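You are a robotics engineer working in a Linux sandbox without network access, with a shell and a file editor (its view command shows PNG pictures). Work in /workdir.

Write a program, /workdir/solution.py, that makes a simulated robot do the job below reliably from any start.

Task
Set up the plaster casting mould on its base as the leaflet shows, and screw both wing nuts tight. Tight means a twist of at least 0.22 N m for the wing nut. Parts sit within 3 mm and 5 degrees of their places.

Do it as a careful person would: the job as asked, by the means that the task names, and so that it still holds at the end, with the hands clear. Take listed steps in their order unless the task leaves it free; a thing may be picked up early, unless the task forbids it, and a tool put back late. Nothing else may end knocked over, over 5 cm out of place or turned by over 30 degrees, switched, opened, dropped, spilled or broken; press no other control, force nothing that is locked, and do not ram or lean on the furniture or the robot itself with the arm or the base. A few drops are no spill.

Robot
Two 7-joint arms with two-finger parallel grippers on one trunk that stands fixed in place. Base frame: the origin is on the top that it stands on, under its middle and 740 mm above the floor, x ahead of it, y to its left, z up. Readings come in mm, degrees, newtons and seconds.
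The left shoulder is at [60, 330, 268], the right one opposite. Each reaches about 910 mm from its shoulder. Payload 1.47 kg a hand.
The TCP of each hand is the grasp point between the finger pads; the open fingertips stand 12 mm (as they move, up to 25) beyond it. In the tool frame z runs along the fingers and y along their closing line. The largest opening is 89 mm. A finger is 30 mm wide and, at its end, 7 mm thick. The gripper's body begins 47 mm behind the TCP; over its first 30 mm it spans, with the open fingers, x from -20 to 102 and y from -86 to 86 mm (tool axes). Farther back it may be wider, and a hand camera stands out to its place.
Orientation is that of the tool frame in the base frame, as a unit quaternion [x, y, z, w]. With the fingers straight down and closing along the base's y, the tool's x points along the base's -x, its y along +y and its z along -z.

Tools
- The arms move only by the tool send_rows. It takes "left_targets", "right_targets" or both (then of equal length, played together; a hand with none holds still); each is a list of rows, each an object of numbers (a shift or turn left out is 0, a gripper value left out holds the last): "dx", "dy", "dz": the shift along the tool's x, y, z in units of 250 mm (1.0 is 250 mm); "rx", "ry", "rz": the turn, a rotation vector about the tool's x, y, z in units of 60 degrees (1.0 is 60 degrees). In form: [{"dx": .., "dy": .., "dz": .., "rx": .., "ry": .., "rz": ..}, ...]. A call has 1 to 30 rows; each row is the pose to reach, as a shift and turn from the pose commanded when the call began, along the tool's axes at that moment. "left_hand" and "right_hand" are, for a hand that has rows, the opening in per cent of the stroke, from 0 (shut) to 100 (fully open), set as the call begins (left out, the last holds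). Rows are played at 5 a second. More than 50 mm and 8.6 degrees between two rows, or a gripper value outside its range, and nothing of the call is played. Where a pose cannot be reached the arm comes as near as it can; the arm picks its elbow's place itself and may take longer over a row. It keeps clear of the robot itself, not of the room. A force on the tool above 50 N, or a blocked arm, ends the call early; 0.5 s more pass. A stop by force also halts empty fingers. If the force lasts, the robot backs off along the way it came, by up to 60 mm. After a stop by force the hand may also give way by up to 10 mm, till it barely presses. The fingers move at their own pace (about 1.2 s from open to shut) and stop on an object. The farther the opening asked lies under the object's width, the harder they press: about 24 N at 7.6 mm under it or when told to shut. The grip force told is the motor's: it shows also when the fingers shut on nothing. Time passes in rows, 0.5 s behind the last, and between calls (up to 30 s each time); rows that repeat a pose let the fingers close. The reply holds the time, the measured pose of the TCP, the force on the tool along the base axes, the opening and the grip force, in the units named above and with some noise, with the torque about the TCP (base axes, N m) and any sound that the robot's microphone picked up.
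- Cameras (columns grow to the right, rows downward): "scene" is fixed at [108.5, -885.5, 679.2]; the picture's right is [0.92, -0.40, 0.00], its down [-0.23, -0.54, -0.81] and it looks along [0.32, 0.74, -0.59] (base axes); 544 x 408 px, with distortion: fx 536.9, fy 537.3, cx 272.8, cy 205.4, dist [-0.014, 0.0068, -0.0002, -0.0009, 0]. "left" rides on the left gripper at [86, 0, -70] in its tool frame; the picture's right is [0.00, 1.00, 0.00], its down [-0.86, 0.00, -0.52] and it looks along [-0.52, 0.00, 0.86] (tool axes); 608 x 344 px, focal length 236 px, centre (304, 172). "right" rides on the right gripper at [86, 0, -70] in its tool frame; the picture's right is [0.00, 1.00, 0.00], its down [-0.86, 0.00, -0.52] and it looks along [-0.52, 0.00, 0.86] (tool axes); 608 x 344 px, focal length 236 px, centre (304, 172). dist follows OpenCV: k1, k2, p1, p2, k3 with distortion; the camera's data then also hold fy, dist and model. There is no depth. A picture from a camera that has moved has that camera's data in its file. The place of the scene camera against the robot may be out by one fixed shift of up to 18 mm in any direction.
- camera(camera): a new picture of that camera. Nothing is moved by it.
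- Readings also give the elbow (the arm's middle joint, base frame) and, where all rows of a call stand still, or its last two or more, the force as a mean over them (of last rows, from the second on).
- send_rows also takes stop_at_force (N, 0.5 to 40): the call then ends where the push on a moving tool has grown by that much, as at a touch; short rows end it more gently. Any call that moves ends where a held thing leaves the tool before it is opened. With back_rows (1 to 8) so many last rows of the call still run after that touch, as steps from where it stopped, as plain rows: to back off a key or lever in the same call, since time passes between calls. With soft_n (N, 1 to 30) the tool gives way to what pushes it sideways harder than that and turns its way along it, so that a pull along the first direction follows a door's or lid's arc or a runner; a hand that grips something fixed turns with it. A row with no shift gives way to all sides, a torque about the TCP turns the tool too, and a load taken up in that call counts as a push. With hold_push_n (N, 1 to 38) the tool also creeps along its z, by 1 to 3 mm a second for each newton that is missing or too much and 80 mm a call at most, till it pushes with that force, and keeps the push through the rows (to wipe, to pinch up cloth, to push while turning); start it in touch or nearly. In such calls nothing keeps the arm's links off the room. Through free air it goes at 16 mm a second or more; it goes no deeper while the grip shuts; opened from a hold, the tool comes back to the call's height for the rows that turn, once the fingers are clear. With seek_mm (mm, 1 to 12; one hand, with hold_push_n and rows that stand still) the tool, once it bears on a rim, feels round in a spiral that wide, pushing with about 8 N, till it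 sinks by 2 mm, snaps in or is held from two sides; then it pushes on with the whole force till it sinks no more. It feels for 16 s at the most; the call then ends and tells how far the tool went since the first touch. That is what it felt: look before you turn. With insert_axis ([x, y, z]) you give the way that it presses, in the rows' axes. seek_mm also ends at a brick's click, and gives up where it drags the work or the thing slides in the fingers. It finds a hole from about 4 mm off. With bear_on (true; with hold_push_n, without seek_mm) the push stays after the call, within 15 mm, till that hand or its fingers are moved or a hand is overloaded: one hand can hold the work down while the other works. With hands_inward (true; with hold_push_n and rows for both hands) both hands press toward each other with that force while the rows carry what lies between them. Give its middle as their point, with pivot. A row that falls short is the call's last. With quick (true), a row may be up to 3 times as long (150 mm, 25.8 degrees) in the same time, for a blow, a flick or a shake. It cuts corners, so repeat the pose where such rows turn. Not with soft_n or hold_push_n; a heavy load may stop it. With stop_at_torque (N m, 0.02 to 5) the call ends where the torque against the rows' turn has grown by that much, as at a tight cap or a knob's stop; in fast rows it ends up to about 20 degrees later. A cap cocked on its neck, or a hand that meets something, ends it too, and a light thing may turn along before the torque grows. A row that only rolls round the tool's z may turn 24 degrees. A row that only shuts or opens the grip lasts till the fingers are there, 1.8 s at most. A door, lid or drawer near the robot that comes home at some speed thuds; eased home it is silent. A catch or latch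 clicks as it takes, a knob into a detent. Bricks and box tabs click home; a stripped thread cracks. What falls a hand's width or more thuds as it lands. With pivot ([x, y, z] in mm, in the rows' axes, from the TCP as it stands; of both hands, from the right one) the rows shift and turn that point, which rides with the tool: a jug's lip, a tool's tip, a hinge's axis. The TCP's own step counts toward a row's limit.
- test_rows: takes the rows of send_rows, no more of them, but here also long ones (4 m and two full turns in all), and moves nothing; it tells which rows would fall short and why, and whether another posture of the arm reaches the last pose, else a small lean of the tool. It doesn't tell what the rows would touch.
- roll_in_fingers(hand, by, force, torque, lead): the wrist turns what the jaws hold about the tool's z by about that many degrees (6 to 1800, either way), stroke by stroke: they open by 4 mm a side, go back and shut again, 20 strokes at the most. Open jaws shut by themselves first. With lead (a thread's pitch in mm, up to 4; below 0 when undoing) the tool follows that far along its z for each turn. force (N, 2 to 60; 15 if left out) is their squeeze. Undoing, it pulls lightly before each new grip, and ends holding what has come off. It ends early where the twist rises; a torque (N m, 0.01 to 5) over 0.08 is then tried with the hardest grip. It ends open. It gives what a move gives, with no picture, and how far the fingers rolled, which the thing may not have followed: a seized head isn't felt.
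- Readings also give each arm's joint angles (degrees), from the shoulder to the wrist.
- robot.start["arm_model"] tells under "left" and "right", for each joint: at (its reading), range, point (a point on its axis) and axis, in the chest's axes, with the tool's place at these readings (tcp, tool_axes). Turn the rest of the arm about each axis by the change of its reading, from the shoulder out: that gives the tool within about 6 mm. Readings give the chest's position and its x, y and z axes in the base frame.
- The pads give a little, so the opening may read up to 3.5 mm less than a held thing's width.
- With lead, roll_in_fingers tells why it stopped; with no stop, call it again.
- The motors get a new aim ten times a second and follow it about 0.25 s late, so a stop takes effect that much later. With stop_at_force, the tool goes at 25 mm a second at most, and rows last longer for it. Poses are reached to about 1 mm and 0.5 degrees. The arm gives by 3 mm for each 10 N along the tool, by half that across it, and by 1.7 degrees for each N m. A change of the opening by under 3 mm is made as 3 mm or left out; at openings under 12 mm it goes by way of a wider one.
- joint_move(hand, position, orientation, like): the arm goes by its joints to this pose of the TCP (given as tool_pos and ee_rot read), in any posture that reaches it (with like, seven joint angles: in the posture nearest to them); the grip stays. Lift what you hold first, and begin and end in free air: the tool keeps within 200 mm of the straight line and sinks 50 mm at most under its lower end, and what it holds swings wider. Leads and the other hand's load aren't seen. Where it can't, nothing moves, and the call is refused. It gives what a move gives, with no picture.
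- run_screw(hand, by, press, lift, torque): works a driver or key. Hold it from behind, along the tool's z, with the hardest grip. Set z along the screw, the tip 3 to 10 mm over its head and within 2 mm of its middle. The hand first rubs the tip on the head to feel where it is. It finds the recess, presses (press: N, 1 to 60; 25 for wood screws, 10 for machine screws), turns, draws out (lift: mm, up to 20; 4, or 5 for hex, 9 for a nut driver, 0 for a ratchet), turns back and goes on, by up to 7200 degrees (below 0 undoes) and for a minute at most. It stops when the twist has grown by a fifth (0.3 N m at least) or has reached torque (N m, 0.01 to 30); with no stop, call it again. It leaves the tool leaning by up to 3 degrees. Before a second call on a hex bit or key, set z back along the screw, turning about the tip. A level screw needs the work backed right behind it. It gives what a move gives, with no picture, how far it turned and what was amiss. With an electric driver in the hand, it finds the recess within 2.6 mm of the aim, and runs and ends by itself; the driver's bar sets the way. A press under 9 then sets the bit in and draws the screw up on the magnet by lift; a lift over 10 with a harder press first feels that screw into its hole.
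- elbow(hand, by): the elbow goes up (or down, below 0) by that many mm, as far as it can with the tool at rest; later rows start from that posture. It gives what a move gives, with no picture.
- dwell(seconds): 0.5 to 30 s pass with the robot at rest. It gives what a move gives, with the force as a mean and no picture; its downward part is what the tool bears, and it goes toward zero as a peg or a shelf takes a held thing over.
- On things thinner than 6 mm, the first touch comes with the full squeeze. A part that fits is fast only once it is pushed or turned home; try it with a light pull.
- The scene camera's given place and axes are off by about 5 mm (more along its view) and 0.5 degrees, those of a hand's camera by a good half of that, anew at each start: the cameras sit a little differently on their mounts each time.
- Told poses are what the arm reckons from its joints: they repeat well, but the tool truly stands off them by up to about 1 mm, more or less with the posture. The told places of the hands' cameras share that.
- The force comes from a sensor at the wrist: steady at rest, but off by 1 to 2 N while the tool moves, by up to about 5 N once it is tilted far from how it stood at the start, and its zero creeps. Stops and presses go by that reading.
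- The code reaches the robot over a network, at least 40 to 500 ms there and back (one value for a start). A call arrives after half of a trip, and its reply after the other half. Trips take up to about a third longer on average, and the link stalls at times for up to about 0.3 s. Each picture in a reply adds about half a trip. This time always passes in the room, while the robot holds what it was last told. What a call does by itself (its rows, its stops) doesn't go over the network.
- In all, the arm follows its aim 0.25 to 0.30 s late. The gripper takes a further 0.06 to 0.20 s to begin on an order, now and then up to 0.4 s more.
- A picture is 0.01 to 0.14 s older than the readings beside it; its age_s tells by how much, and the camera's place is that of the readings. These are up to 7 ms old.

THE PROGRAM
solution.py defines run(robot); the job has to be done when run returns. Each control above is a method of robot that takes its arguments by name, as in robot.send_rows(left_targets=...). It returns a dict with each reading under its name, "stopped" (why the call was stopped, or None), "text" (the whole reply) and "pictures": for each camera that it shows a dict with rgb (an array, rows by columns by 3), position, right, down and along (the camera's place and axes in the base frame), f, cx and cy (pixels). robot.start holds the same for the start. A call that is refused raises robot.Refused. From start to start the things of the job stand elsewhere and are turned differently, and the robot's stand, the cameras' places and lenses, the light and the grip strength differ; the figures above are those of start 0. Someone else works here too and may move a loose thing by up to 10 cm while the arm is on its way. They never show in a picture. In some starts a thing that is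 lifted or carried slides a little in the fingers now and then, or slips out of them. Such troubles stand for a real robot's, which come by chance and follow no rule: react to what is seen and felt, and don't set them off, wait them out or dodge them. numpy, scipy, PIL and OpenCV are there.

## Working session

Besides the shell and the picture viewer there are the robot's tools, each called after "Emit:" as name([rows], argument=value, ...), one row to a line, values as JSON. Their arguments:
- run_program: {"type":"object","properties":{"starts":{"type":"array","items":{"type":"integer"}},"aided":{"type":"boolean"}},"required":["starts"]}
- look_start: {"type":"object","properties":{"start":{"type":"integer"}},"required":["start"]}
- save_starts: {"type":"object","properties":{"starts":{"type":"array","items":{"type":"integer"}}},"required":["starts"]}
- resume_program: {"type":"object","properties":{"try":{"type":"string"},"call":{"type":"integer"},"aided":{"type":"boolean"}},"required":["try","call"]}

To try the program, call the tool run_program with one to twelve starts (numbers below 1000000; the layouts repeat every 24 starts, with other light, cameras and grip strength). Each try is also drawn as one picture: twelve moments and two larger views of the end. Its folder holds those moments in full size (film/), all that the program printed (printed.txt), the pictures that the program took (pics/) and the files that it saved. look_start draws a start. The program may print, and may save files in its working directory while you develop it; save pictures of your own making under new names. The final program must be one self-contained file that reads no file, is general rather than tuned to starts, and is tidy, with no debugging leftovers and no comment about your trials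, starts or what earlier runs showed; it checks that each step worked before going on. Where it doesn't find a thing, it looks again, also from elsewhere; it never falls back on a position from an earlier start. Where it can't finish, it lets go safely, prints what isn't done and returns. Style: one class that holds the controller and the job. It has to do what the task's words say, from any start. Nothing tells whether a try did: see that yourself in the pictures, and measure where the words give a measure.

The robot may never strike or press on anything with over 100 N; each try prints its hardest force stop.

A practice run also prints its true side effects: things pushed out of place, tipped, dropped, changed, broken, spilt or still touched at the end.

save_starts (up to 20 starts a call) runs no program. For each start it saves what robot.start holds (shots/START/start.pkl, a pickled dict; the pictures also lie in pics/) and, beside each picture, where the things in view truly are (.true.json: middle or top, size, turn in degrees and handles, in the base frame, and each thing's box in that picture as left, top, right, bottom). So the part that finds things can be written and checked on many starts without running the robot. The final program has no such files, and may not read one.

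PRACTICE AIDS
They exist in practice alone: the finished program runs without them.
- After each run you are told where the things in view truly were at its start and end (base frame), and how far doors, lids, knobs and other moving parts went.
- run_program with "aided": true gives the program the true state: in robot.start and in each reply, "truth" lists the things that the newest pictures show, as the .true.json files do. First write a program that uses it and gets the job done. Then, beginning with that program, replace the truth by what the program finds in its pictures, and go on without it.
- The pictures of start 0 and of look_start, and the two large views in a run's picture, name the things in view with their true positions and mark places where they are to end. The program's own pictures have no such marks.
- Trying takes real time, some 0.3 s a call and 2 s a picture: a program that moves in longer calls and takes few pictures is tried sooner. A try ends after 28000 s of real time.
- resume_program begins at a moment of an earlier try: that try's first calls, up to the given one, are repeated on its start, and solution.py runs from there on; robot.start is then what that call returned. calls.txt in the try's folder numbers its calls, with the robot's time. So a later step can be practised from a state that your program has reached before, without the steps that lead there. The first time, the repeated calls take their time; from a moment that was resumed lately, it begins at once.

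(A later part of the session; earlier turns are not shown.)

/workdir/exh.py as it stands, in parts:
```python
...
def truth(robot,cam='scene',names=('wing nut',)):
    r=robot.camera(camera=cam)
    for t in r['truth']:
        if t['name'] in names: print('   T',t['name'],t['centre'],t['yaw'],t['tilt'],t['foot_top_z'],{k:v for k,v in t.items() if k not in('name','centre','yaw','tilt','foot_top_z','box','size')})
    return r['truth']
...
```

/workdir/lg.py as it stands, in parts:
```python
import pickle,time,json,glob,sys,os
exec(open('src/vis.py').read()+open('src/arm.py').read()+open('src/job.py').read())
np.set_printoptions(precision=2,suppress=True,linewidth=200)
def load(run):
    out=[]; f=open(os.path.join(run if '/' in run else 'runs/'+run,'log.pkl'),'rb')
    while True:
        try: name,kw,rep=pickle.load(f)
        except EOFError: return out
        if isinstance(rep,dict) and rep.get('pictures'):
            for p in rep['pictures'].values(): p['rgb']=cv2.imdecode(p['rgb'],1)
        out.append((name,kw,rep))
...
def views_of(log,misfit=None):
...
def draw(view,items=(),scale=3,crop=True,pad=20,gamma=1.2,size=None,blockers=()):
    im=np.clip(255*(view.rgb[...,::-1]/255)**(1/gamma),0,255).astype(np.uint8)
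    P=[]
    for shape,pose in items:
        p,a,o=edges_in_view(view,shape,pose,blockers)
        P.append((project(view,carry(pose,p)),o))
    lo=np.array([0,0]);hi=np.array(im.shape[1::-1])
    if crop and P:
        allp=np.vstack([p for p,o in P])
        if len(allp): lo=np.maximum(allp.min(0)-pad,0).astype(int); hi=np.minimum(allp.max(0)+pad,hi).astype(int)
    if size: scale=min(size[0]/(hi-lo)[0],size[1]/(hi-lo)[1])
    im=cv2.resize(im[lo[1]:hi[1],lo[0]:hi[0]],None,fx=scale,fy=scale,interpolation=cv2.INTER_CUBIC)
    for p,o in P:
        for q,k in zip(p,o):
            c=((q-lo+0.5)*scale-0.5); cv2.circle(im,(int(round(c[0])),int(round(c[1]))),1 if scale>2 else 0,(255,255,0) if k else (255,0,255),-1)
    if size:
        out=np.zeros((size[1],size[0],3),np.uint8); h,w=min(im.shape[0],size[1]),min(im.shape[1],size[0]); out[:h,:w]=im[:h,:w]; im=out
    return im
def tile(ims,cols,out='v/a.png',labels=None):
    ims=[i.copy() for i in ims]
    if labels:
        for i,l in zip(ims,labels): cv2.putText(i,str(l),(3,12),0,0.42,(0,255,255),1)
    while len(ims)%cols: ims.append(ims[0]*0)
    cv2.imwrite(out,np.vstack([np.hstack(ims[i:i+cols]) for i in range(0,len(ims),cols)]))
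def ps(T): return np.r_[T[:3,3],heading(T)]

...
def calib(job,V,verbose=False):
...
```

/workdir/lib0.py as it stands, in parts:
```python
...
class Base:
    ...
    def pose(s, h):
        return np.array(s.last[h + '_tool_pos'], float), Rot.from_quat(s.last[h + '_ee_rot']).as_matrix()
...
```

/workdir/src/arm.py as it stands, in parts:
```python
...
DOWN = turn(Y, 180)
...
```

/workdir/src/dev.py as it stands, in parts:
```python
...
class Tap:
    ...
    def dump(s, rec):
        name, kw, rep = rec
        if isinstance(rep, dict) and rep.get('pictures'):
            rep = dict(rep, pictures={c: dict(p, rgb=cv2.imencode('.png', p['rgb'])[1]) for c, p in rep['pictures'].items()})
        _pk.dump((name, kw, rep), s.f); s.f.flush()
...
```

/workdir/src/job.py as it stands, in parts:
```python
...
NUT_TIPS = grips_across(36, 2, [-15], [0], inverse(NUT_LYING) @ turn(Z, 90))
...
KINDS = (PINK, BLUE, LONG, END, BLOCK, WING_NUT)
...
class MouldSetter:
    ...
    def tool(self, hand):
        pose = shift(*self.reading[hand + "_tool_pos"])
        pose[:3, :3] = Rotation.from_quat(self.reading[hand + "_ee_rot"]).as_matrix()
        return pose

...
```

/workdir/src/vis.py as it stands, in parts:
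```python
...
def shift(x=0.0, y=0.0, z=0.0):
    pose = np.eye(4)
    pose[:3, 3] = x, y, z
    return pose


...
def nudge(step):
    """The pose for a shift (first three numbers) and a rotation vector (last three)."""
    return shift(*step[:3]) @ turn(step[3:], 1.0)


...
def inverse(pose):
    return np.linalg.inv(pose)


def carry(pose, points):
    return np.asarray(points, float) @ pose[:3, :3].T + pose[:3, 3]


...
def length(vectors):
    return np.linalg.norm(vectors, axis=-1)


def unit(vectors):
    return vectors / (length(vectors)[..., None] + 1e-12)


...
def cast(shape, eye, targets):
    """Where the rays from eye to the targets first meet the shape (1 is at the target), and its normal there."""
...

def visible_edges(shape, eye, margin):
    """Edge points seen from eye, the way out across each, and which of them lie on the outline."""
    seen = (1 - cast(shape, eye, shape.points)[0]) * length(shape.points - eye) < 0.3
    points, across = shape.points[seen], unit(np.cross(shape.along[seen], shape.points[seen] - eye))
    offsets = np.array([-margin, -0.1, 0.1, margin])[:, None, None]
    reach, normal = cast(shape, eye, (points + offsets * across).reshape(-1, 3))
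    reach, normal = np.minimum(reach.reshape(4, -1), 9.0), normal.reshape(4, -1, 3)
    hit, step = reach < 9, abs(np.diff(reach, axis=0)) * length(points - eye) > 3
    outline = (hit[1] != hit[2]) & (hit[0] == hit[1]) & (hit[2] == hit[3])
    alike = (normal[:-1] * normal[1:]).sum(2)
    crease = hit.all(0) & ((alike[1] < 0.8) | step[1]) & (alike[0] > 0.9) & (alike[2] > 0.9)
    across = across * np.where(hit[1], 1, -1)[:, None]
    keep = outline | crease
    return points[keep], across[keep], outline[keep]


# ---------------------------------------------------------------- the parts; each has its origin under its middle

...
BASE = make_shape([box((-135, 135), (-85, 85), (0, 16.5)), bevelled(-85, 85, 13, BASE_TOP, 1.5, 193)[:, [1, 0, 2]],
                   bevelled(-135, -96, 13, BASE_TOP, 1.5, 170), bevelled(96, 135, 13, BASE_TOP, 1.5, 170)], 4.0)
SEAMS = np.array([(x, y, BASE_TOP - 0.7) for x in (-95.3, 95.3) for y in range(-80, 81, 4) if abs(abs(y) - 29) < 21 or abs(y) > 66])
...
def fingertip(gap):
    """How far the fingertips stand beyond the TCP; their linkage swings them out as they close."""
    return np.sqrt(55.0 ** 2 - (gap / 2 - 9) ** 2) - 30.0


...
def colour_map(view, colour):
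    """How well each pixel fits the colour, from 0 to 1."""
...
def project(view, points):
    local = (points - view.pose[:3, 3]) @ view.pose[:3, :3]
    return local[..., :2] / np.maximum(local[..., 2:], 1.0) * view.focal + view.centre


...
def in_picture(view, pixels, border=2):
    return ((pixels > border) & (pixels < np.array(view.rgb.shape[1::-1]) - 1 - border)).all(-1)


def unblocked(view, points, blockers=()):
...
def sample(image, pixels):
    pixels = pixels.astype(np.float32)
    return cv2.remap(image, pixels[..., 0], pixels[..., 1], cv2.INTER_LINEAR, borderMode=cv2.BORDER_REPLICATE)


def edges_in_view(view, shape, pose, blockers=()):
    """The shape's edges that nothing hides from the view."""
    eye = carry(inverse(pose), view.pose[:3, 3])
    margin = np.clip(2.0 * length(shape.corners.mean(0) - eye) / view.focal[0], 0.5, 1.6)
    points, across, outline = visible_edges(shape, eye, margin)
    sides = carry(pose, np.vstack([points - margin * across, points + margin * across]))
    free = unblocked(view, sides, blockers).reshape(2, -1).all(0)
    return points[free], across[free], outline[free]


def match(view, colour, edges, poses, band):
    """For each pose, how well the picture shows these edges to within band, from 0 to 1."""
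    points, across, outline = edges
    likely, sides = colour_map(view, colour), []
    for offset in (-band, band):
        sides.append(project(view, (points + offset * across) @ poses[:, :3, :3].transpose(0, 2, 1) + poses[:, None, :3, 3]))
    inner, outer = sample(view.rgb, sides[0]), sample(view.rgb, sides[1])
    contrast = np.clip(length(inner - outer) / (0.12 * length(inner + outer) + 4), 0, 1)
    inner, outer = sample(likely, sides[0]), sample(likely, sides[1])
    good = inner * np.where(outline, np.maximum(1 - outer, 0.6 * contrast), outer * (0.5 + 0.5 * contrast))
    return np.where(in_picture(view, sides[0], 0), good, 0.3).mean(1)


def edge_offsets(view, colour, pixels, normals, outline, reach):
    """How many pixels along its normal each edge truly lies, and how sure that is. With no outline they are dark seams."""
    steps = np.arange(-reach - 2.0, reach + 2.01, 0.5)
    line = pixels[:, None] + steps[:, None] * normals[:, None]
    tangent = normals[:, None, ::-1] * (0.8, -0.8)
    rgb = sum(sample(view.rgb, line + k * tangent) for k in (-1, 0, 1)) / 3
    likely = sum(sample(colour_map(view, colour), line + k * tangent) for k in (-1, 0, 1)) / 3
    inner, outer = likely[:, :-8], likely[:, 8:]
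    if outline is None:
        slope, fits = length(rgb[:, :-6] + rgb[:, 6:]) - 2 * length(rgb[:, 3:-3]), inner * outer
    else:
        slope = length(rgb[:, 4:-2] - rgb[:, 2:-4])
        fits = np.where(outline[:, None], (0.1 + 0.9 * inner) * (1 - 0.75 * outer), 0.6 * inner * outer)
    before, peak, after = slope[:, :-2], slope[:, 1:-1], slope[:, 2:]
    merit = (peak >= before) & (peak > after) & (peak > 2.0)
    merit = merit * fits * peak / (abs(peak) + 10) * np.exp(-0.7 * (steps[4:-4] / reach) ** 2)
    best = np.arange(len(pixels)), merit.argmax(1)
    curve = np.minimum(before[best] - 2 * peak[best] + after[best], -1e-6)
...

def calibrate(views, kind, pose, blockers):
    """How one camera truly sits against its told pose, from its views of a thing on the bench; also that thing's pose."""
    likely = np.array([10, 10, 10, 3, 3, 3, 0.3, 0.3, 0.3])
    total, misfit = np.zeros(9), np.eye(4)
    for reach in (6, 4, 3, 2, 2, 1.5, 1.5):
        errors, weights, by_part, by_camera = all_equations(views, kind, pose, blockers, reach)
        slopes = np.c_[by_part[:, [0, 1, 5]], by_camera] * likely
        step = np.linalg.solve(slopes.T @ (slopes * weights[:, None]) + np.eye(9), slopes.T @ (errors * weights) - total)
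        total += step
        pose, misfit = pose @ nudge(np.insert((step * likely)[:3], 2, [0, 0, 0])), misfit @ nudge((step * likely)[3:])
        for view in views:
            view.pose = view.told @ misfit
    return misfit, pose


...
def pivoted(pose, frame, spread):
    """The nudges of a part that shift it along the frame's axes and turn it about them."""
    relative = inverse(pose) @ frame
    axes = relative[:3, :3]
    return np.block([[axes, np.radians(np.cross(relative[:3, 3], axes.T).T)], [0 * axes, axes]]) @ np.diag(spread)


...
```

```bash
cd /workdir; cat > t18.py <<'EOF'
from lg import *
log=load('017_start5')
job,V=views_of(log)
print(len(V))
for v in V[14:40]:
    print(v.n,v.hand,ps(v.tool).round(0),[ (t['name'],t['centre'],t.get('tilt')) for t in v.truth or [] if t['centre'][2]>80][:3])
print(V[16].truth[0])
EOF
python t18.py; grep -n "TAKE\|held\|CONFIRM\|Setback" runs/017_start5/log.txt | cut -c1-170 | head -90
```

```text
148
45 left [ 264. -200.  209.  -88.] [('blue dentil mould', [264.0, -201.0, 188.0], 0), ('mould leaflet', [627.0, -222.0, 133.0], 0)]
47 left [ 265. -200.   84.  -88.] [('mould leaflet', [627.0, -222.0, 133.0], 0)]
52 left [ 264. -200.  117.  -88.] [('mould leaflet', [627.0, -222.0, 133.0], 0)]
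56 left [ 266. -200.  210.   92.] [('mould leaflet', [627.0, -222.0, 133.0], 0)]
58 left [ 266. -202.   87.   92.] [('mould leaflet', [627.0, -222.0, 133.0], 0)]
64 left [ 265. -199.  210.  -88.] [('blue dentil mould', [265.0, -201.0, 190.0], 1), ('mould leaflet', [627.0, -222.0, 133.0], 0)]
66 left [ 265. -199.   81.  -88.] [('mould leaflet', [627.0, -222.0, 133.0], 0)]
71 left [ 264. -199.  114.  -88.] [('mould leaflet', [627.0, -222.0, 133.0], 0)]
75 left [363. -12. 209. 174.] []
77 left [365. -11.  63. 174.] []
83 left [ 206. -202.  209.  -88.] [('pink bead mould', [206.0, -203.0, 188.0], 0), ('mould leaflet', [627.0, -222.0, 133.0], 0)]
85 left [ 207. -201.   82.  -88.] [('mould leaflet', [627.0, -222.0, 133.0], 0)]
90 left [ 206. -201.  115.  -88.] [('mould leaflet', [627.0, -222.0, 133.0], 0)]
94 left [ 419. -215.  210.   90.] [('mould leaflet', [627.0, -222.0, 133.0], 0)]
96 left [ 418. -215.  100.   90.] [('mould leaflet', [627.0, -222.0, 133.0], 0)]
102 left [ 235. -200.  209.  -88.] [('long board', [235.0, -200.0, 180.0], 0), ('mould leaflet', [627.0, -222.0, 133.0], 0)]
104 left [ 236. -200.  104.  -88.] [('mould leaflet', [627.0, -222.0, 133.0], 0)]
108 left [ 236. -200.   99.  -88.] [('mould leaflet', [627.0, -222.0, 133.0], 0)]
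112 left [ 234. -201.  101.  -88.] [('mould leaflet', [627.0, -222.0, 133.0], 0)]
116 left [ 236. -201.  100.  -88.] [('mould leaflet', [627.0, -222.0, 133.0], 0)]
121 left [ 235. -200.  126.  -88.] [('mould leaflet', [627.0, -222.0, 133.0], 0)]
125 left [ 458. -216.  210.   90.] [('mould leaflet', [627.0, -222.0, 133.0], 0)]
127 left [ 458. -215.  100.   90.] [('mould leaflet', [627.0, -222.0, 133.0], 0)]
137 left [ 458. -216.  209.  -90.] [('mould leaflet', [627.0, -222.0, 133.0], 0)]
139 left [ 458. -216.  100.  -90.] [('mould leaflet', [627.0, -222.0, 133.0], 0)]
149 left [ 458. -191.  211.   90.] [('mould leaflet', [627.0, -222.0, 133.0], 0)]
{'name': 'mould base', 'centre': [235.0, -200.0, 44.0], 'size': [270.0, 170.0, 88.0], 'yaw': -88.0, 'tilt': 0, 'foot_top_z': [0.0, 88.0]}
17:TAKE blue mould left grip [  0.  -0.  31.   0.  -0. 180.] gap 69 cost 4.1
22:#45 held [0. 0. 0. 0.] q0.73 | [ 0.6  0.1  1.  -0.9] q0.71 | [-0.6  0.   3.  -2.1] q0.80
25:#47 held [0.  0.1 0.  0. ] q0.73 | [ 0.   0.1 -0.   0.1] q0.72 | [ 0.   0.1 -0.   0.1] q0.72
31:#52 CONFIRM blue mould [ 1.8  0.2  4.6 -0.  -0.2  0. ] q0.79 t 115.6
32:Setback: the blue mould doesn't sit in its place
33:TAKE blue mould left grip [-0.  0. 31.  0. -0.  0.] gap 69 cost 3.4
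38:#64 held [ 0.  -0.1  0.  -0. ] q0.77 | [ 0.6 -0.1  0.2 -1. ] q0.81 | [ 0.7 -0.2  0.7 -1.5] q0.80
41:#66 held [-0.   0.1  0.  -0. ] q0.56 | [-0.   0.1  0.1 -0.1] q0.56 | [-1.2 -0.   0.6 -0. ] q0.72
47:#71 CONFIRM blue mould [ 0.5 -0.2  0.3  0.   0.1  0.2] q0.72 t 158.1
48:TAKE pink mould left grip [  0.  -0.  31.   0.  -0. 180.] gap 69 cost 8.6
53:#83 held [-0.  0. -0. -0.] q0.84 | [ 0.6 -0.   0.7 -1.2] q0.89 | [ 1.  -0.   2.  -2.5] q0.89
56:#85 held [ 0.  0.  0. -0.] q0.89 | [ 0.  -0.   0.1 -0.1] q0.89 | [ 0.  -0.   0.1 -0.1] q0.89
62:#90 CONFIRM pink mould [ 0.3  0.2  0.2 -0.  -0.1 -0.1] q0.98 t 199.3
63:TAKE long board left grip [  0.  -0.  54.   0.  -0. 180.] gap 31 cost 5.3
68:#102 held [-0.  -0.2 -0.   0. ] q0.91 | [-0.3 -0.2  0.1  0.2] q0.93 | [-1.4 -0.2  3.9 -2.1] q0.91
71:#104 held [-0. -0.  0. -0.] q0.91 | [-0.1 -0.   0.1 -0.1] q0.91 | [-0.1 -0.   0.1 -0.1] q0.91
75:#108 held [ 0. -0.  0. -0.] q0.91 | [-0.  -0.   0.1 -0.1] q0.91 | [-0.  -0.   0.1 -0.1] q0.91
79:#112 held [-0. -0.  0. -0.] q0.91 | [-0.  -0.   0.1 -0.1] q0.91 | [-0.  -0.   0.1 -0.1] q0.91
83:#116 held [-0. -0. -0. -0.] q0.91 | [-0.1 -0.  -0.1 -0.2] q0.92 | [-0.1 -0.  -0.1 -0.2] q0.92
89:#121 CONFIRM long board [ 1.  -0.  -0.2  0.   0.2  0.1] q0.93 t 258.8
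90:TAKE long board left grip [  0.  -0.  54.   0.  -0. 180.] gap 31 cost 7.0
97:Setback: the long board can't be brought to its place
98:TAKE long board left grip [-0.  0. 54.  0. -0.  0.] gap 31 cost 6.9
105:Setback: the long board can't be brought to its place
106:TAKE long board left grip [ 25.  -0.  54.   0.  -0. 180.] gap 31 cost 7.1
112:#157 held [ 0.  -0.1 -0.   0. ] q0.66 | [ 0.6 -0.2 -0.1  0.2] q0.65 | [ 4.9 -0.1 -2.  -7.8] q0.93
116:Setback: something is in the hand's way
117:TAKE long board left grip [-25.   0.  54.   0.  -0.   0.] gap 22 cost 7.9
123:#173 held [ 0.  -0.2  0.   0. ] q0.63 | [ 0.  -0.2  0.1  0.2] q0.61 | [ 4.2 -0.3 10.4 -8.1] q0.93
127:Setback: something is in the hand's way
128:TAKE long board left grip [ 45.  -0.  54.   0.  -0. 180.] gap 22 cost 8.5
134:#189 held [ 0.  -0.1  0.   0. ] q0.68 | [ 0.3 -0.1  0.1  0. ] q0.68 | [-7.  -0.1  1.3  2.1] q0.73
137:#191 held [-0.  -0.1 -0.  -0. ] q0.73 | [-0.  -0.1 -0.1 -0.1] q0.73 | [-4.  -0.1 -4.3  9.6] q0.70
141:#195 held [-0.  0. -0. -0.] q0.72 | [-0.2  0.  -0.2 -0.1] q0.71 | [-4.1  0.1 -4.3  9.4] q0.72
145:#199 held [-0. -0. -0.  0.] q0.72 | [-0.2 -0.  -0.2  0.1] q0.70 | [-4.5 -0.2 -1.  12.2] q0.66
149:#203 held [-0. -0. -0.  0.] q0.70 | [-0.1 -0.  -0.2  0.2] q0.71 | [-4.3 -0.1 -2.7  9.8] q0.71
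153:#207 held [-0. -0. -0.  0.] q0.70 | [-0.  -0.  -0.1  0.1] q0.70 | [-2.9  0.1 -4.3  9.8] q0.68
157:#211 held [-0.  0. -0.  0.] q0.71 | [-0.4  0.  -0.2 -0.1] q0.69 | [-4.3  0.  -2.9  9.4] q0.69
161:#215 held [-0. -0. -0.  0.] q0.72 | [-0.1 -0.   0.   0.1] q0.72 | [-3.8  0.1 -4.2  9.5] q0.73
165:#219 held [-0. -0.  0.  0.] q0.70 | [-0.  -0.   0.1  0.1] q0.70 | [-3.7 -0.1 -4.1  9.5] q0.66
169:#223 held [-0.  0. -0.  0.] q0.67 | [-0.2  0.  -0.   0.2] q0.68 | [-5.   0.  -2.6  9.6] q0.65
173:#227 held [-0.  0. -0.  0.] q0.66 | [-0.3  0.  -0.1  0.2] q0.67 | [-5.5  0.1 -1.3  9.9] q0.63
177:#231 held [-0. -0. -0.  0.] q0.69 | [-0.3  0.  -0.1  0.2] q0.67 | [-5.3  0.1 -1.3  9.7] q0.65
181:#235 held [-0. -0. -0.  0.] q0.66 | [-0.2 -0.   0.   0.2] q0.65 | [-1.7 -0.  -1.4  9.7] q0.64
185:#239 held [-0.  0.  0.  0.] q0.64 | [-0.1  0.   0.1  0.1] q0.64 | [-1.6 -0.  -2.8  9.6] q0.66
189:Setback: the long board doesn't go into its place
190:TAKE long board left grip [  8.  -0.  58.  31.   0. 177.] gap 31 cost 9.3
196:#258 held [-0.  -0.2  0.   0. ] q0.66 | [-0.5 -0.2  0.1  0.2] q0.67 | [-3.3 -0.2  2.   0.2] q0.63
199:#260 held [-0. -0. -0.  0.] q0.67 | [ 0.  -0.  -0.1  0. ] q0.67 | [-3.7  0.   2.1  0.2] q0.64
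203:#264 held [-0. -0. -0. -0.] q0.67 | [ 0. -0. -0. -0.] q0.67 | [-3.7  0.   2.   0.2] q0.65
207:#268 held [ 0. -0.  0. -0.] q0.67 | [-0. -0.  0. -0.] q0.67 | [-3.6  0.   2.1  0.2] q0.65
211:#272 held [-0. -0. -0. -0.] q0.67 | [-0. -0. -0. -0.] q0.67 | [-3.6  0.   2.1  0.2] q0.65
215:#276 held [ 0.  0. -0. -0.] q0.67 | [ 0.  0. -0. -0.] q0.67 | [-3.6  0.   2.   0.2] q0.65
221:#281 CONFIRM long board [ 1.8  0.   0.1 -0.   0.1  0.1] q0.93 t 604.5
222:TAKE long board right grip [-0.  0. 54.  0. -0.  0.] gap 31 cost 5.4
225:Setback: the long board is no longer where it was
226:TAKE long board right grip [  0.  -0.  54.   0.  -0. 180.] gap 31 cost 4.3
231:#296 held [ 0. -0.  0.  0.] q0.90 | [ 0.4  0.   0.2 -0.2] q0.92 | [ 0.1 -0.1  3.3  0.5] q0.90
234:#298 held [ 0.  0.  0. -0.] q0.89 | [-0.   0.   0.1 -0. ] q0.89 | [-0.   0.   0.1 -0. ] q0.89
238:#302 held [-0.  0. -0.  0.] q0.88 | [-0.   0.  -0.   0.1] q0.88 | [-0.   0.  -0.   0.1] q0.88
242:#306 held [-0.  0.  0.  0.] q0.87 | [-0.2  0.  -0.   0.4] q0.87 | [-0.2  0.  -0.   0.4] q0.87
246:#310 held [ 0. -0.  0.  0.] q0.88 | [ 0.  -0.  -0.   0.1] q0.88 | [ 0.  -0.  -0.   0.1] q0.88
252:#315 CONFIRM long board [ 0.4 -0.   0.1  0.  -0.  -0. ] q0.76 t 677.0
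253:TAKE end board right grip [ 37.  -0.  53.  31.   0. 177.] gap 31 cost 12.4
258:#327 held [ 0.   0.1 -0.  -0. ] q0.73 | [ 0.2  0.1 -0.2 -0. ] q0.73 | [ 1.4  0.1 -2.4 -0.5] q0.74
261:#329 held [ 0.  -0.1 -0.  -0. ] q0.68 | [ 0.1 -0.1 -0.2  0. ] q0.68 | [ 0.6 -0.1 -0.9  0.1] q0.68
267:#334 CONFIRM end board [-0.  -0.3  0.4  0.1 -0.3 -0.1] q0.85 t 716.5
269:TAKE end board right grip [ 29.  -0.  49.   0.  -0. 180.] gap 31 cost 6.9
274:#362 held [ 0.   0.1  0.  -0. ] q0.82 | [ 0.3  0.  -0.1  0.1] q0.84 | [ 2.5 -0.1 -3.1 -2.3] q0.83
277:#364 held [0. 0. 0. 0.] q0.48 | [0. 0. 0. 0.] q0.49 | [-15.2  -0.   -1.   15. ] q0.67
281:#368 held [-0. -0. -0.  0.] q0.46 | [-0. -0. -0.  0.] q0.46 | [ 14.2   0.3  11.1 -14.9] q0.57
285:#372 held [0.  0.1 0.  0. ] q0.50 | [0.4 0.1 0.1 0.2] q0.47 | [-15.6   0.2  -5.6  12.5] q0.61
289:#376 held [ 0.  0.  0. -0.] q0.42 | [ 0.   0.1  0.  -0. ] q0.42 | [-7.  -0.1 -4.5 -4.9] q0.59
293:#380 held [ 0.  -0.1 -0.  -0. ] q0.58 | [ 0.  -0.1 -0.  -0. ] q0.59 | [-16.4  -0.2   0.5  15. ] q0.47
297:#384 held [ 0. -0. -0. -0.] q0.57 | [ 0.  -0.1 -0.  -0. ] q0.57 | [-16.3  -0.1   0.6  15. ] q0.47
301:#388 held [ 0.  0. -0. -0.] q0.60 | [ 0.  0. -0. -0.] q0.60 | [-16.3  -0.1   0.6  15. ] q0.48
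305:#392 held [ 0. -0. -0. -0.] q0.60 | [ 0.  -0.  -0.1 -0. ] q0.60 | [-16.4  -0.1   0.5  15. ] q0.46
309:#396 held [ 0.  -0.1 -0.  -0. ] q0.57 | [ 0.1 -0.1 -0.  -0.1] q0.57 | [-16.3  -0.1  -0.9  15. ] q0.47
313:#400 held [ 0.  0. -0. -0.] q0.59 | [ 0.   0.  -0.1 -0.1] q0.59 | [-16.3  -0.    0.6  15. ] q0.47
317:#404 held [ 0.  -0.1 -0.  -0. ] q0.59 | [ 0.1 -0.1 -0.  -0.1] q0.59 | [-16.4  -0.1   0.5  15. ] q0.48
321:#408 held [-0.  0. -0. -0.] q0.58 | [ 0.   0.1 -0.1 -0. ] q0.58 | [-16.3   0.   -0.9  15. ] q0.46
325:#412 held [ 0.  0. -0. -0.] q0.62 | [ 0.   0.  -0.1 -0.1] q0.62 | [-16.4  -0.    0.5  15. ] q0.48
329:Setback: the end board doesn't go into its place
330:TAKE end board right grip [29.  0. 49.  0. -0.  0.] gap 31 cost 10.8
333:Setback: the end board is no longer where it was
334:TAKE end board right grip [ 29.  -0.  49.   0.  -0. 180.] gap 31 cost 11.0
339:#432 held [-0.  -0.1 -0.   0. ] q0.77 | [ 0.2 -0.2  0.  -0. ] q0.75 | [ 5.9 -0.2 -4.3 -7.5] q0.80
342:#434 held [ 0.  -0.2  0.   0. ] q0.55 | [ 0.  -0.4  0.  -0. ] q0.52 | [ 3.6  0.   7.7 -2.2] q0.85
346:#438 held [0. 0. 0. 0.] q0.83 | [ 0.1  0.   0.1 -0.1] q0.84 | [-1.4  0.1  6.1  0.4] q0.84
350:#442 held [-0. -0. -0. -0.] q0.80 | [-0.  -0.   0.1 -0.1] q0.80 | [ 0.3  0.   1.8 -2.1] q0.81
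```

```bash
cd /workdir; cat > t18.py <<'EOF'
from lg import *
import re
run=sys.argv[1]
log=load(run)
job,V=views_of(log)
txt=open('runs/%s/log.txt'%run).read().split('\n')
W={v.n:v for v in V}
first=False
for l in txt:
    if l.startswith('TAKE'): print(l[:90]); name=l.split()[1]; k=0
    m=re.match(r'#(\d+) held',l)
    if m:
        k+=1
        if k>3: continue
        v=W[int(m.group(1))]
        T=[t for t in v.truth or [] if name in t['name'] and length(np.array(t['centre'])-v.tool[:3,3])<70]
        print('  ',v.n,[(carry(inverse(v.tool),t['centre']).round(1),t['tilt']) for t in T], l.split('|')[-1])
EOF
python t18.py 017_start5 | head -90
```

```text
TAKE blue mould left grip [  0.  -0.  31.   0.  -0. 180.] gap 69 cost 4.1
   45 [(array([ 1.1,  0.5, 21.4]), 0)]  [-0.6  0.   3.  -2.1] q0.80
   47 [(array([ 1. , -0.3, 22.4]), 2)]  [ 0.   0.1 -0.   0.1] q0.72
TAKE blue mould left grip [-0.  0. 31.  0. -0.  0.] gap 69 cost 3.4
   64 [(array([ 2. , -0.2, 19.7]), 1)]  [ 0.7 -0.2  0.7 -1.5] q0.80
   66 [(array([ 1.1,  0. , 20.6]), 1)]  [-1.2 -0.   0.6 -0. ] q0.72
TAKE pink mould left grip [  0.  -0.  31.   0.  -0. 180.] gap 69 cost 8.6
   83 [(array([ 1.1, -0. , 21.3]), 0)]  [ 1.  -0.   2.  -2.5] q0.89
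   85 [(array([ 1.1, -0.2, 20.6]), 2)]  [ 0.  -0.   0.1 -0.1] q0.89
TAKE long board left grip [  0.  -0.  54.   0.  -0. 180.] gap 31 cost 5.3
   102 [(array([-0.3,  0.3, 29.1]), 0)]  [-1.4 -0.2  3.9 -2.1] q0.91
   104 [(array([ 0.7, -0.3, 29.5]), 0)]  [-0.1 -0.   0.1 -0.1] q0.91
   108 [(array([-0.2, -0.3, 29.2]), 0)]  [-0.  -0.   0.1 -0.1] q0.91
TAKE long board left grip [  0.  -0.  54.   0.  -0. 180.] gap 31 cost 7.0
TAKE long board left grip [-0.  0. 54.  0. -0.  0.] gap 31 cost 6.9
TAKE long board left grip [ 25.  -0.  54.   0.  -0. 180.] gap 31 cost 7.1
   157 [(array([-19.6,  -1.1,  30.2]), 0)]  [ 4.9 -0.1 -2.  -7.8] q0.93
TAKE long board left grip [-25.   0.  54.   0.  -0.   0.] gap 22 cost 7.9
   173 [(array([-25.2,  -1.2,  35.1]), 8)]  [ 4.2 -0.3 10.4 -8.1] q0.93
TAKE long board left grip [ 45.  -0.  54.   0.  -0. 180.] gap 22 cost 8.5
   189 [(array([-35. ,  -1.1,  29. ]), 0)]  [-7.  -0.1  1.3  2.1] q0.73
   191 [(array([-34.7,  -1. ,  29.3]), 2)]  [-4.  -0.1 -4.3  9.6] q0.70
   195 [(array([-34.3,  -1. ,  29.1]), 2)]  [-4.1  0.1 -4.3  9.4] q0.72
TAKE long board left grip [  8.  -0.  58.  31.   0. 177.] gap 31 cost 9.3
   258 [(array([ 3.2, -1.6, 33.1]), 0)]  [-3.3 -0.2  2.   0.2] q0.63
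   260 [(array([ 3.3, -1.4, 33.7]), 0)]  [-3.7  0.   2.1  0.2] q0.64
   264 [(array([ 2.9, -1.2, 34. ]), 0)]  [-3.7  0.   2.   0.2] q0.65
TAKE long board right grip [-0.  0. 54.  0. -0.  0.] gap 31 cost 5.4
TAKE long board right grip [  0.  -0.  54.   0.  -0. 180.] gap 31 cost 4.3
   296 [(array([ 0.6,  0.1, 28.8]), 0)]  [ 0.1 -0.1  3.3  0.5] q0.90
   298 [(array([ 0.1, -0.8, 29.2]), 0)]  [-0.   0.   0.1 -0. ] q0.89
   302 [(array([ 0.4, -0.6, 28.5]), 0)]  [-0.   0.  -0.   0.1] q0.88
TAKE end board right grip [ 37.  -0.  53.  31.   0. 177.] gap 31 cost 12.4
   327 [(array([-22.6,  -1.2,  40.7]), 0)]  [ 1.4  0.1 -2.4 -0.5] q0.74
   329 [(array([-22.6,  -0.9,  41.4]), 0)]  [ 0.6 -0.1 -0.9  0.1] q0.68
TAKE end board right grip [ 29.  -0.  49.   0.  -0. 180.] gap 31 cost 6.9
   362 [(array([-26.5,  -0.7,  26.1]), 0)]  [ 2.5 -0.1 -3.1 -2.3] q0.83
   364 [(array([-25.9,  -0.8,  26.2]), 0)]  [-15.2  -0.   -1.   15. ] q0.67
   368 [(array([-25.9,  -1. ,  26.5]), 15)]  [ 14.2   0.3  11.1 -14.9] q0.57
TAKE end board right grip [29.  0. 49.  0. -0.  0.] gap 31 cost 10.8
TAKE end board right grip [ 29.  -0.  49.   0.  -0. 180.] gap 31 cost 11.0
   432 [(array([-22.4,  -0.7,  30.2]), 7)]  [ 5.9 -0.2 -4.3 -7.5] q0.80
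   434 [(array([-22.2,  -0.6,  30.3]), 0)]  [ 3.6  0.   7.7 -2.2] q0.85
   438 [(array([-22.8,  -0.9,  29.1]), 0)]  [-1.4  0.1  6.1  0.4] q0.84
TAKE end board right grip [-29.   0.  49.   0.  -0.   0.] gap 31 cost 6.8
   500 [(array([-23.8,  -1.3,  34.9]), 7)]  [  8.1  -0.1   3.7 -15. ] q0.85
   502 [(array([-24.2,  -1.1,  34.9]), 8)]  [-6.4  0.3  4.9 10.1] q0.79
   506 [(array([-23.3,  -0.8,  35. ]), 2)]  [ 3.1 -0.1 10.3 -2.1] q0.87
TAKE clamp right grip [15.  0. 63.  0. 20.  0.] gap 46 cost 11.1
TAKE clamp right grip [ 15.  -0.  63.  31.   0. 177.] gap 46 cost 11.1
TAKE clamp left grip [ 15.  -0.  63.  31.   0. 177.] gap 46 cost 12.4
TAKE clamp left grip [15.  0. 63.  0. 20.  0.] gap 46 cost 11.6
TAKE clamp right grip [15.  0. 63.  0. 20.  0.] gap 46 cost 15.0
TAKE clamp right grip [ 15.  -0.  63.  31.   0. 177.] gap 46 cost 14.1
   558 [(array([14.6, -0.1, 32.8]), 0)]  [ 0.1 -0.1 -0.4  0.3] q0.91
   560 [(array([15.6,  0.2, 32.8]), 1)]  [ 0.1  0.  -0.2  0.1] q0.89
TAKE clamp right grip [ 6.  0. 59.  0. -0.  0.] gap 46 cost 4.2
   577 [(array([-7.7,  0.4, 31.4]), 0)]  [-2.5  0.1 -2.2  4.6] q0.92
   579 [(array([-8.2,  0.5, 31.3]), 4)]  [ 2.5 -0.   1.5 -4.3] q0.90
```

```bash
cd /workdir; cat > t19.py <<'EOF'
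from lg import *
run=sys.argv[1]
job,V=views_of(load(run)); W={v.n:v for v in V}
ns=list(map(int,sys.argv[2:]))
ims=[cv2.resize(np.clip(255*(W[n].rgb[:,254:354,::-1]/255)**(1/1.2),0,255).astype(np.uint8),None,fx=2,fy=2,interpolation=cv2.INTER_CUBIC) for n in ns]
tile(ims,len(ns),labels=ns)
EOF
python t19.py 017_start5 102 157 173 189 258 327 362 432 500
```

```text
(no output)
```

View /workdir/v/a.png

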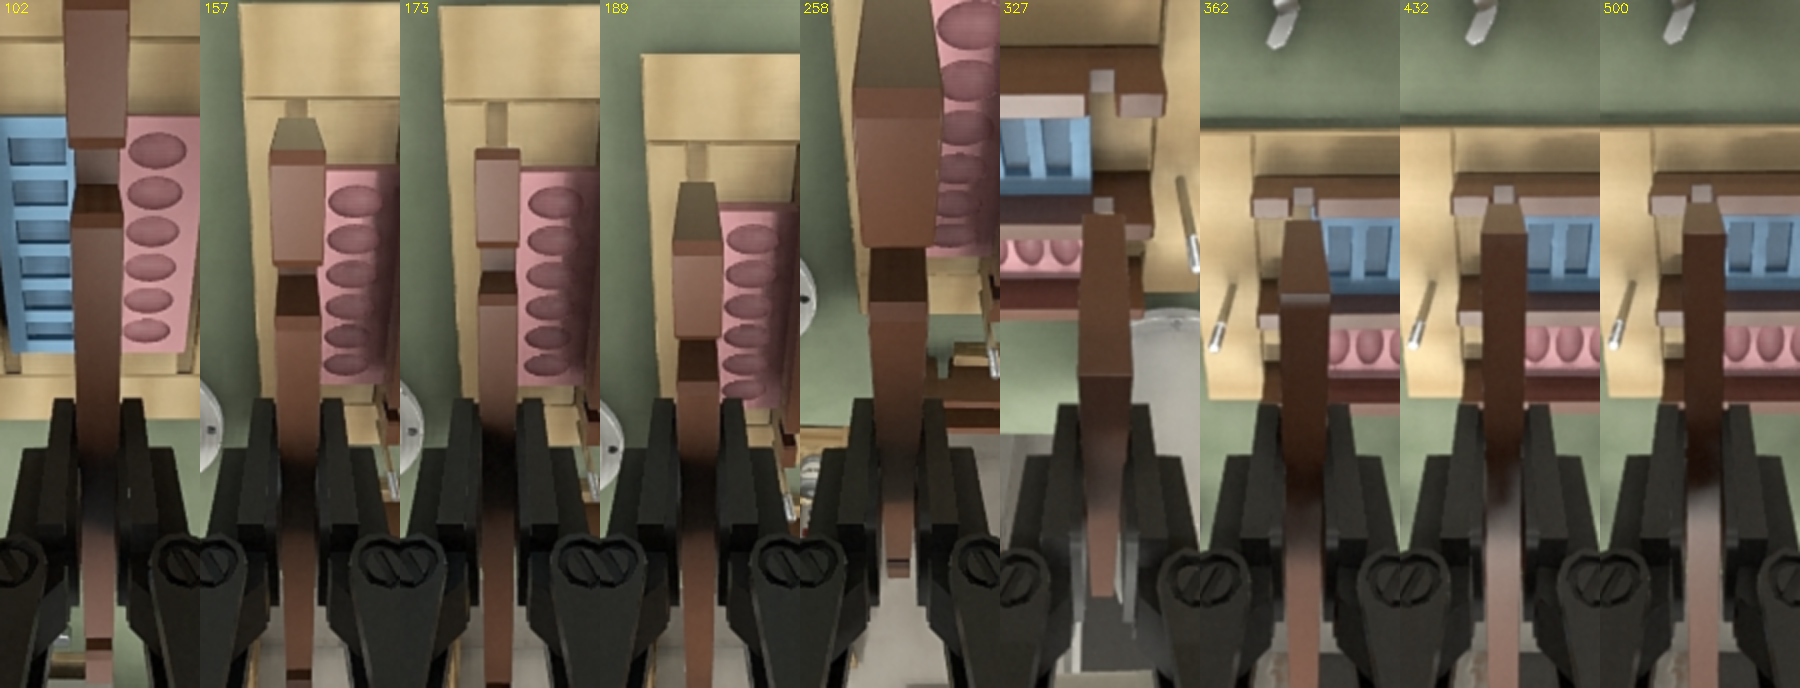

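```bash
cd /workdir
mkdir -p data; cat > mk.py <<'EOF'
"""collect held and hover pictures with truth from aided runs"""
from lg import *
import re
KN={k.name:k for k in KINDS}
def slim(v): return dict(vars(v),maps={},tones=[np.float16(t) for t in v.tones],rgb=np.float16(v.rgb),clear=np.uint8(v.clear))
for run in sys.argv[1:]:
    log=load(run); job,V=views_of(log); B=calib(job,V); W={v.n:v for v in V}
    held=[];hover=[]
    for l in open('runs/%s/log.txt'%run):
        m=re.match(r'TAKE (.*) (left|right) grip \[(.*)\] gap',l)
        if m:
            kind=KN[m.group(1)]; st=np.array(m.group(3).split(),float); k=0; h=0
            grip=min(kind.grips+NUT_TIPS,key=lambda g:abs(g.pose@DOWN-nudge(st)).sum())
        m=re.match(r'#(\d+) (held|   follow)',l)
        if not m or int(m.group(1)) not in W: continue
        v=W[int(m.group(1))]
        T=[t for t in v.truth or [] if kind.name.split()[0] in t['name'] and length(np.array(t['centre'][:2])-v.tool[:2,3])<70]
        if not T: continue
        if m.group(2)=='held':
            k+=1
            t=min(T,key=lambda t:length(np.array(t['centre'])-carry(v.tool@inverse(grip.pose),kind.shape.middle)))
            if k<=3: held.append((run,kind.name,grip.pose,grip.width,slim(v),t))
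        elif k==0 and h<2:
            h+=1
            t=min(T,key=lambda t:length(np.array(t['centre'])-carry(v.tool@inverse(grip.pose),kind.shape.middle)*(1,1,0)))
            hover.append((run,kind.name,h,slim(v),t,[x for x in v.truth if x is not t]))
    pickle.dump((held,hover),open('data/%s.pkl'%run,'wb'))
    print(run,len(held),len(hover))
EOF
python mk.py 017_start1 017_start5 017_start8 017_start12 016_start12; du -sh data; python - <<'EOF'
import pickle
H,Ho=pickle.load(open('/workdir/data/017_start5.pkl','rb'))
seen=set()
for h in Ho:
    if h[1] not in seen: seen.add(h[1]); print(h[4])
print(Ho[0][5])
EOF
```

```text
017_start1 15 22
017_start5 35 42
017_start8 4 20
017_start12 24 23
556M	data
{'name': 'blue dentil mould', 'centre': [129.0, 84.0, 10.0], 'size': [130.0, 48.0, 19.0], 'yaw': 176.0, 'tilt': 0, 'foot_top_z': [0.0, 19.0]}
{'name': 'pink bead mould', 'centre': [363.0, -12.0, 10.0], 'size': [130.0, 48.0, 19.0], 'yaw': -6.0, 'tilt': 0, 'foot_top_z': [0.0, 19.0]}
{'name': 'long board', 'centre': [417.0, -215.0, 31.0], 'size': [190.0, 9.0, 49.0], 'yaw': -90.0, 'tilt': 0, 'foot_top_z': [6.0, 55.0]}
{'name': 'end board', 'centre': [280.0, -404.0, 28.0], 'size': [160.0, 9.0, 44.0], 'yaw': 0.0, 'tilt': 0, 'foot_top_z': [6.0, 50.0]}
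{'name': 'clamp block', 'centre': [390.0, -363.0, 27.0], 'size': [60.0, 24.0, 54.0], 'yaw': 96.0, 'tilt': 0, 'foot_top_z': [0.0, 54.0]}
[{'name': 'mould base', 'centre': [235.0, -200.0, 44.0], 'size': [270.0, 170.0, 88.0], 'yaw': -88.0, 'tilt': 0, 'foot_top_z': [0.0, 88.0]}, {'name': 'pink bead mould', 'centre': [363.0, -12.0, 10.0], 'size': [130.0, 48.0, 19.0], 'yaw': -6.0, 'tilt': 0, 'foot_top_z': [0.0, 19.0]}, {'name': 'long board', 'centre': [417.0, -215.0, 31.0], 'size': [190.0, 9.0, 49.0], 'yaw': -90.0, 'tilt': 0, 'foot_top_z': [6.0, 55.0]}, {'name': 'long board', 'centre': [457.0, -215.0, 31.0], 'size': [190.0, 9.0, 49.0], 'yaw': -90.0, 'tilt': 0, 'foot_top_z': [6.0, 55.0]}, {'name': 'long board', 'centre': [497.0, -215.0, 31.0], 'size': [190.0, 9.0, 49.0], 'yaw': -90.0, 'tilt': 0, 'foot_top_z': [6.0, 55.0]}, {'name': 'end board', 'centre': [280.0, -404.0, 28.0], 'size': [160.0, 9.0, 44.0], 'yaw': 0.0, 'tilt': 0, 'foot_top_z': [6.0, 50.0]}, {'name': 'clamp block', 'centre': [390.0, -363.0, 27.0], 'size': [60.0, 24.0, 54.0], 'yaw': 96.0, 'tilt': 0, 'foot_top_z': [0.0, 54.0]}, {'name': 'end board', 'centre': [280.0, -446.0, 28.0], 'size': [160.0, 9.0, 44.0], 'yaw': 0.0, 'tilt': 0, 'foot_top_z': [6.0, 50.0]}, {'name': 'clamp block', 'centre': [461.0, -434.0, 27.0], 'size': [60.0, 24.0, 54.0], 'yaw': 93.0, 'tilt': 0, 'foot_top_z': [0.0, 54.0]}, {'name': 'wing nut', 'centre': [489.0, -59.0, 8.0], 'size': [36.0, 16.0, 20.0], 'yaw': 47.0, 'tilt': 90, 'foot_top_z': [0.0, 16.0]}, {'name': 'wing nut', 'centre': [372.0, -112.0, 8.0], 'size': [36.0, 16.0, 20.0], 'yaw': -156.0, 'tilt': 90, 'foot_top_z': [0.0, 16.0]}, {'name': 'dimmer knob', 'centre': [260.0, 190.0, 7.0], 'size': [21.0, 21.0, 14.0], 'yaw': -90.0, 'tilt': 0, 'foot_top_z': [0.0, 14.0]}, {'name': 'dimmer knob', 'centre':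 [260.0, 244.0, 7.0], 'size': [21.0, 21.0, 14.0], 'yaw': -90.0, 'tilt': 0, 'foot_top_z': [0.0, 14.0]}, {'name': 'dimmer knob', 'centre': [320.0, 190.0, 7.0], 'size': [21.0, 21.0, 14.0], 'yaw': -90.0, 'tilt': 0, 'foot_top_z': [0.0, 14.0]}, {'name': 'dimmer knob', 'centre': [320.0, 244.0, 7.0], 'size': [21.0, 21.0, 14.0], 'yaw': -90.0, 'tilt': 0, 'foot_top_z': [0.0, 14.0]}]Traceback (most recent call last):
  File "/workdir/mk.py", line 9, in <module>
    for l in open('runs/%s/log.txt'%run):
             ~~~~^^^^^^^^^^^^^^^^^^^^^^^
FileNotFoundError: [Errno 2] No such file or directory: 'runs/016_start12/log.txt'
```

```bash
cd /workdir; cp -r src src_ctx3; python - <<'EOF'
import re
s=open('src/vis.py').read()
old=s[s.index('def visible_edges'):s.index('# ---------------------------------------------------------------- the parts')]
new='''def visible_edges(shape, eye, up, margin):
    """Edge points seen from eye, the way out across each, which lie on the outline, and which border a top face."""
    seen = (1 - cast(shape, eye, shape.points)[0]) * length(shape.points - eye) < 0.3
    points, across = shape.points[seen], unit(np.cross(shape.along[seen], shape.points[seen] - eye))
    offsets = np.array([-margin, -0.1, 0.1, margin])[:, None, None]
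    reach, normal = cast(shape, eye, (points + offsets * across).reshape(-1, 3))
    reach, normal = np.minimum(reach.reshape(4, -1), 9.0), normal.reshape(4, -1, 3)
    hit, step = reach < 9, abs(np.diff(reach, axis=0)) * length(points - eye) > 3
    outline = (hit[1] != hit[2]) & (hit[0] == hit[1]) & (hit[2] == hit[3])
    alike = (normal[:-1] * normal[1:]).sum(2)
    crease = hit.all(0) & ((alike[1] < 0.8) | step[1]) & (alike[0] > 0.9) & (alike[2] > 0.9)
    level = np.where(hit[1:3], normal[1:3] @ up, -2)
    across = across * np.where(level[0] >= level[1], 1, -1)[:, None]
    return [values[outline | crease] for values in (points, across, outline, level.max(0) > 0.8)]


'''
s=s.replace(old,new)
old=s[s.index('def edges_in_view'):s.index('def calibrate')]
new='''def edges_in_view(view, shape, pose, blockers=()):
    """The shape's edges that nothing hides from the view."""
    eye = carry(inverse(pose), view.pose[:3, 3])
    margin = np.clip(2.0 * length(shape.middle - eye) / view.focal[0], 0.5, 1.6)
    points, across, *more = visible_edges(shape, eye, pose[2, :3], margin)
    sides = carry(pose, np.vstack([points - margin * across, points + margin * across]))
    free = unblocked(view, sides, blockers).reshape(2, -1).all(0)
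    return [values[free] for values in (points, across, *more)]


def colour_fit(inner, outer, outline, top):
    """How well the colours on both sides suit an edge; steep faces mirror their surroundings, so they tell less."""
    return np.where(top, 0.1 + 0.9 * inner, P['steep'] + (1 - P['steep']) * inner) * np.where(outline, 1 - P['outer'] * outer, P['crease'])


P = dict(steep=0.5, outer=0.5, crease=0.8, con=0.12, band=0.9)


def match(view, colour, edges, poses, band):
    """For each pose, how well the picture shows these edges to within band, from 0 to 1."""
    points, across, outline, top = edges
    sides = [project(view, (points + offset * across) @ poses[:, :3, :3].transpose(0, 2, 1) + poses[:, None, :3, 3])
             for offset in (-band, band)]
    inner, outer = (sample(view.rgb, side) for side in sides)
    contrast = np.clip(length(inner - outer) / (P['con'] * length(inner + outer) + 4), 0, 1)
    inner, outer = (sample(colour_map(view, colour), side) for side in sides)
    good = colour_fit(inner, outer, outline, top) * np.maximum(contrast, inner - outer)
    return np.where(in_picture(view, sides[0], 0), good, 0.3).mean(1)


def edge_offsets(view, colour, pixels, normals, outline, top, reach):
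    """How many pixels along its normal each edge truly lies, and how sure that is. With no outline they are dark seams."""
    steps = np.arange(-reach - 2.0, reach + 2.01, 0.5)
    line = pixels[:, None] + steps[:, None] * normals[:, None]
    tangent = normals[:, None, ::-1] * (0.8, -0.8)
    rgb = sum(sample(view.rgb, line + k * tangent) for k in (-1, 0, 1)) / 3
    likely = sum(sample(colour_map(view, colour), line + k * tangent) for k in (-1, 0, 1)) / 3
    inner, outer = likely[:, :-8], likely[:, 8:]
    if outline is None:
        slope, fits = length(rgb[:, :-6] + rgb[:, 6:]) - 2 * length(rgb[:, 3:-3]), inner * outer
    else:
        slope, fits = length(rgb[:, 4:-2] - rgb[:, 2:-4]), colour_fit(inner, outer, outline[:, None], top[:, None])
    before, peak, after = slope[:, :-2], slope[:, 1:-1], slope[:, 2:]
    merit = (peak >= before) & (peak > after) & (peak > 2.0)
    merit = merit * fits * peak / (abs(peak) + 10) * np.exp(-0.7 * (steps[4:-4] / reach) ** 2)
    best = np.arange(len(pixels)), merit.argmax(1)
    curve = np.minimum(before[best] - 2 * peak[best] + after[best], -1e-6)
    return steps[4:-4][best[1]] + np.clip(0.25 * (before[best] - after[best]) / curve, -0.5, 0.5), merit[best]


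def edge_equations(view, colour, edges, pose, reach):
    """Pixel errors of the edges, their weights, and how a nudge of the part or of the camera changes them."""
    points, across, outline, top = edges
    if len(points) < 5:
        return np.zeros(0), np.zeros(0), np.zeros((0, 6)), np.zeros((0, 6))
    local = carry(inverse(view.pose) @ pose, points)
    plane = across @ (view.pose[:3, :3].T @ pose[:3, :3]).T
    normals = unit(plane[:, :2])
    errors, sure = edge_offsets(view, colour, project(view, carry(pose, points)), normals, outline, top, reach)
    by_point = np.c_[normals, -(normals * local[:, :2]).sum(1) / local[:, 2]] * view.focal[0] / local[:, 2:]
    in_part = by_point @ view.pose[:3, :3].T @ pose[:3, :3]
    by_part = np.c_[in_part, np.radians(np.cross(points, in_part))]
    by_camera = -np.c_[by_point, np.radians(np.cross(local, by_point))]
    return errors, sure / (1 + (errors / (0.35 * reach)) ** 2) ** 2, by_part, by_camera


def all_equations(views, kind, pose, blockers, reach):
    equations = []
    for view in views:
        equations.append(edge_equations(view, kind.colour, edges_in_view(view, kind.shape, pose, blockers), pose, reach))
        if kind.shape is BASE:
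            seams = SEAMS[unblocked(view, carry(pose, SEAMS), blockers)]
            across = unit(np.cross(Y, seams - carry(inverse(pose), view.pose[:3, 3])))
            equations.append(edge_equations(view, kind.colour, (seams, across, None, None), pose, reach))
    return map(np.concatenate, zip(*equations))


def refine(views, kind, pose, freedom, blockers=(), reaches=(5, 3, 2, 1.5, 1.5)):
    """Fits the pose to the pictures' edges; freedom's columns are the nudges it may make, sized as is likely.

    Also tells how sharply the pictures then show the edges in their places, from 0 to 1."""
    total = np.zeros(freedom.shape[1])
    for reach in reaches:
        errors, weights, by_part, _ = all_equations(views, kind, pose, blockers, reach)
        slopes = by_part @ freedom
        step = np.linalg.solve(slopes.T @ (slopes * weights[:, None]) + np.eye(len(total)),
                               slopes.T @ (errors * weights) - total)
        total += step
        pose = pose @ nudge(freedom @ step)
    return pose, np.sqrt(weights).sum() / (len(weights) + 10)


'''
s=s.replace(old,new)
open('src/vis.py','w').write(s)
s=open('lg.py').read()
s=s.replace('p,a,o=edges_in_view','p,a,o,_=edges_in_view')
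s+='''
def fat(d): return Record(**dict(d,maps={},tones=[np.float32(t) for t in d['tones']],rgb=np.float32(d['rgb']),clear=np.float32(d['clear'])))
KN={k.name:k for k in KINDS}
def dataset(pat='*'):
    A=[];B=[]
    for f in sorted(glob.glob('data/%s.pkl'%pat)):
        a,b=pickle.load(open(f,'rb'))
        A+=[(r,KN[n],g,w,fat(v),t) for r,n,g,w,v,t in a]; B+=[(r,KN[n],h,fat(v),t,o) for r,n,h,v,t,o in b]
    return A,B
'''
open('lg.py','w').write(s)
EOF
cat > t20.py <<'EOF'
from lg import *
A,B=dataset()
ims=[];lab=[]
for name in ('blue mould','pink mould','long board','end board','clamp'):
    L=[a for a in A if a[1].name==name and a[5]['tilt']==0 and length(carry(a[4].tool@inverse(a[2]),a[1].shape.middle)-a[5]['centre'])<2]
    for r,kind,g,w,v,t in (L[0],L[-1]):
        v.blockers=v.blockers[:1]
        pose=v.tool@inverse(g); pad=v.tool@shift(z=fingertip(w)-8)
        p,q=refine([v],kind,pose,pivoted(pose,pad,(1,1,.1,.05,.1,.3)),reaches=(4,2,1.5))
        ims.append(draw(v,[(kind.shape,p)],size=(380,560),pad=12)); lab.append('%s %d q%.2f'%(r[4:],v.n,q))
tile(ims,5,labels=lab)
EOF
python t20.py
```

```text
(no output)
```

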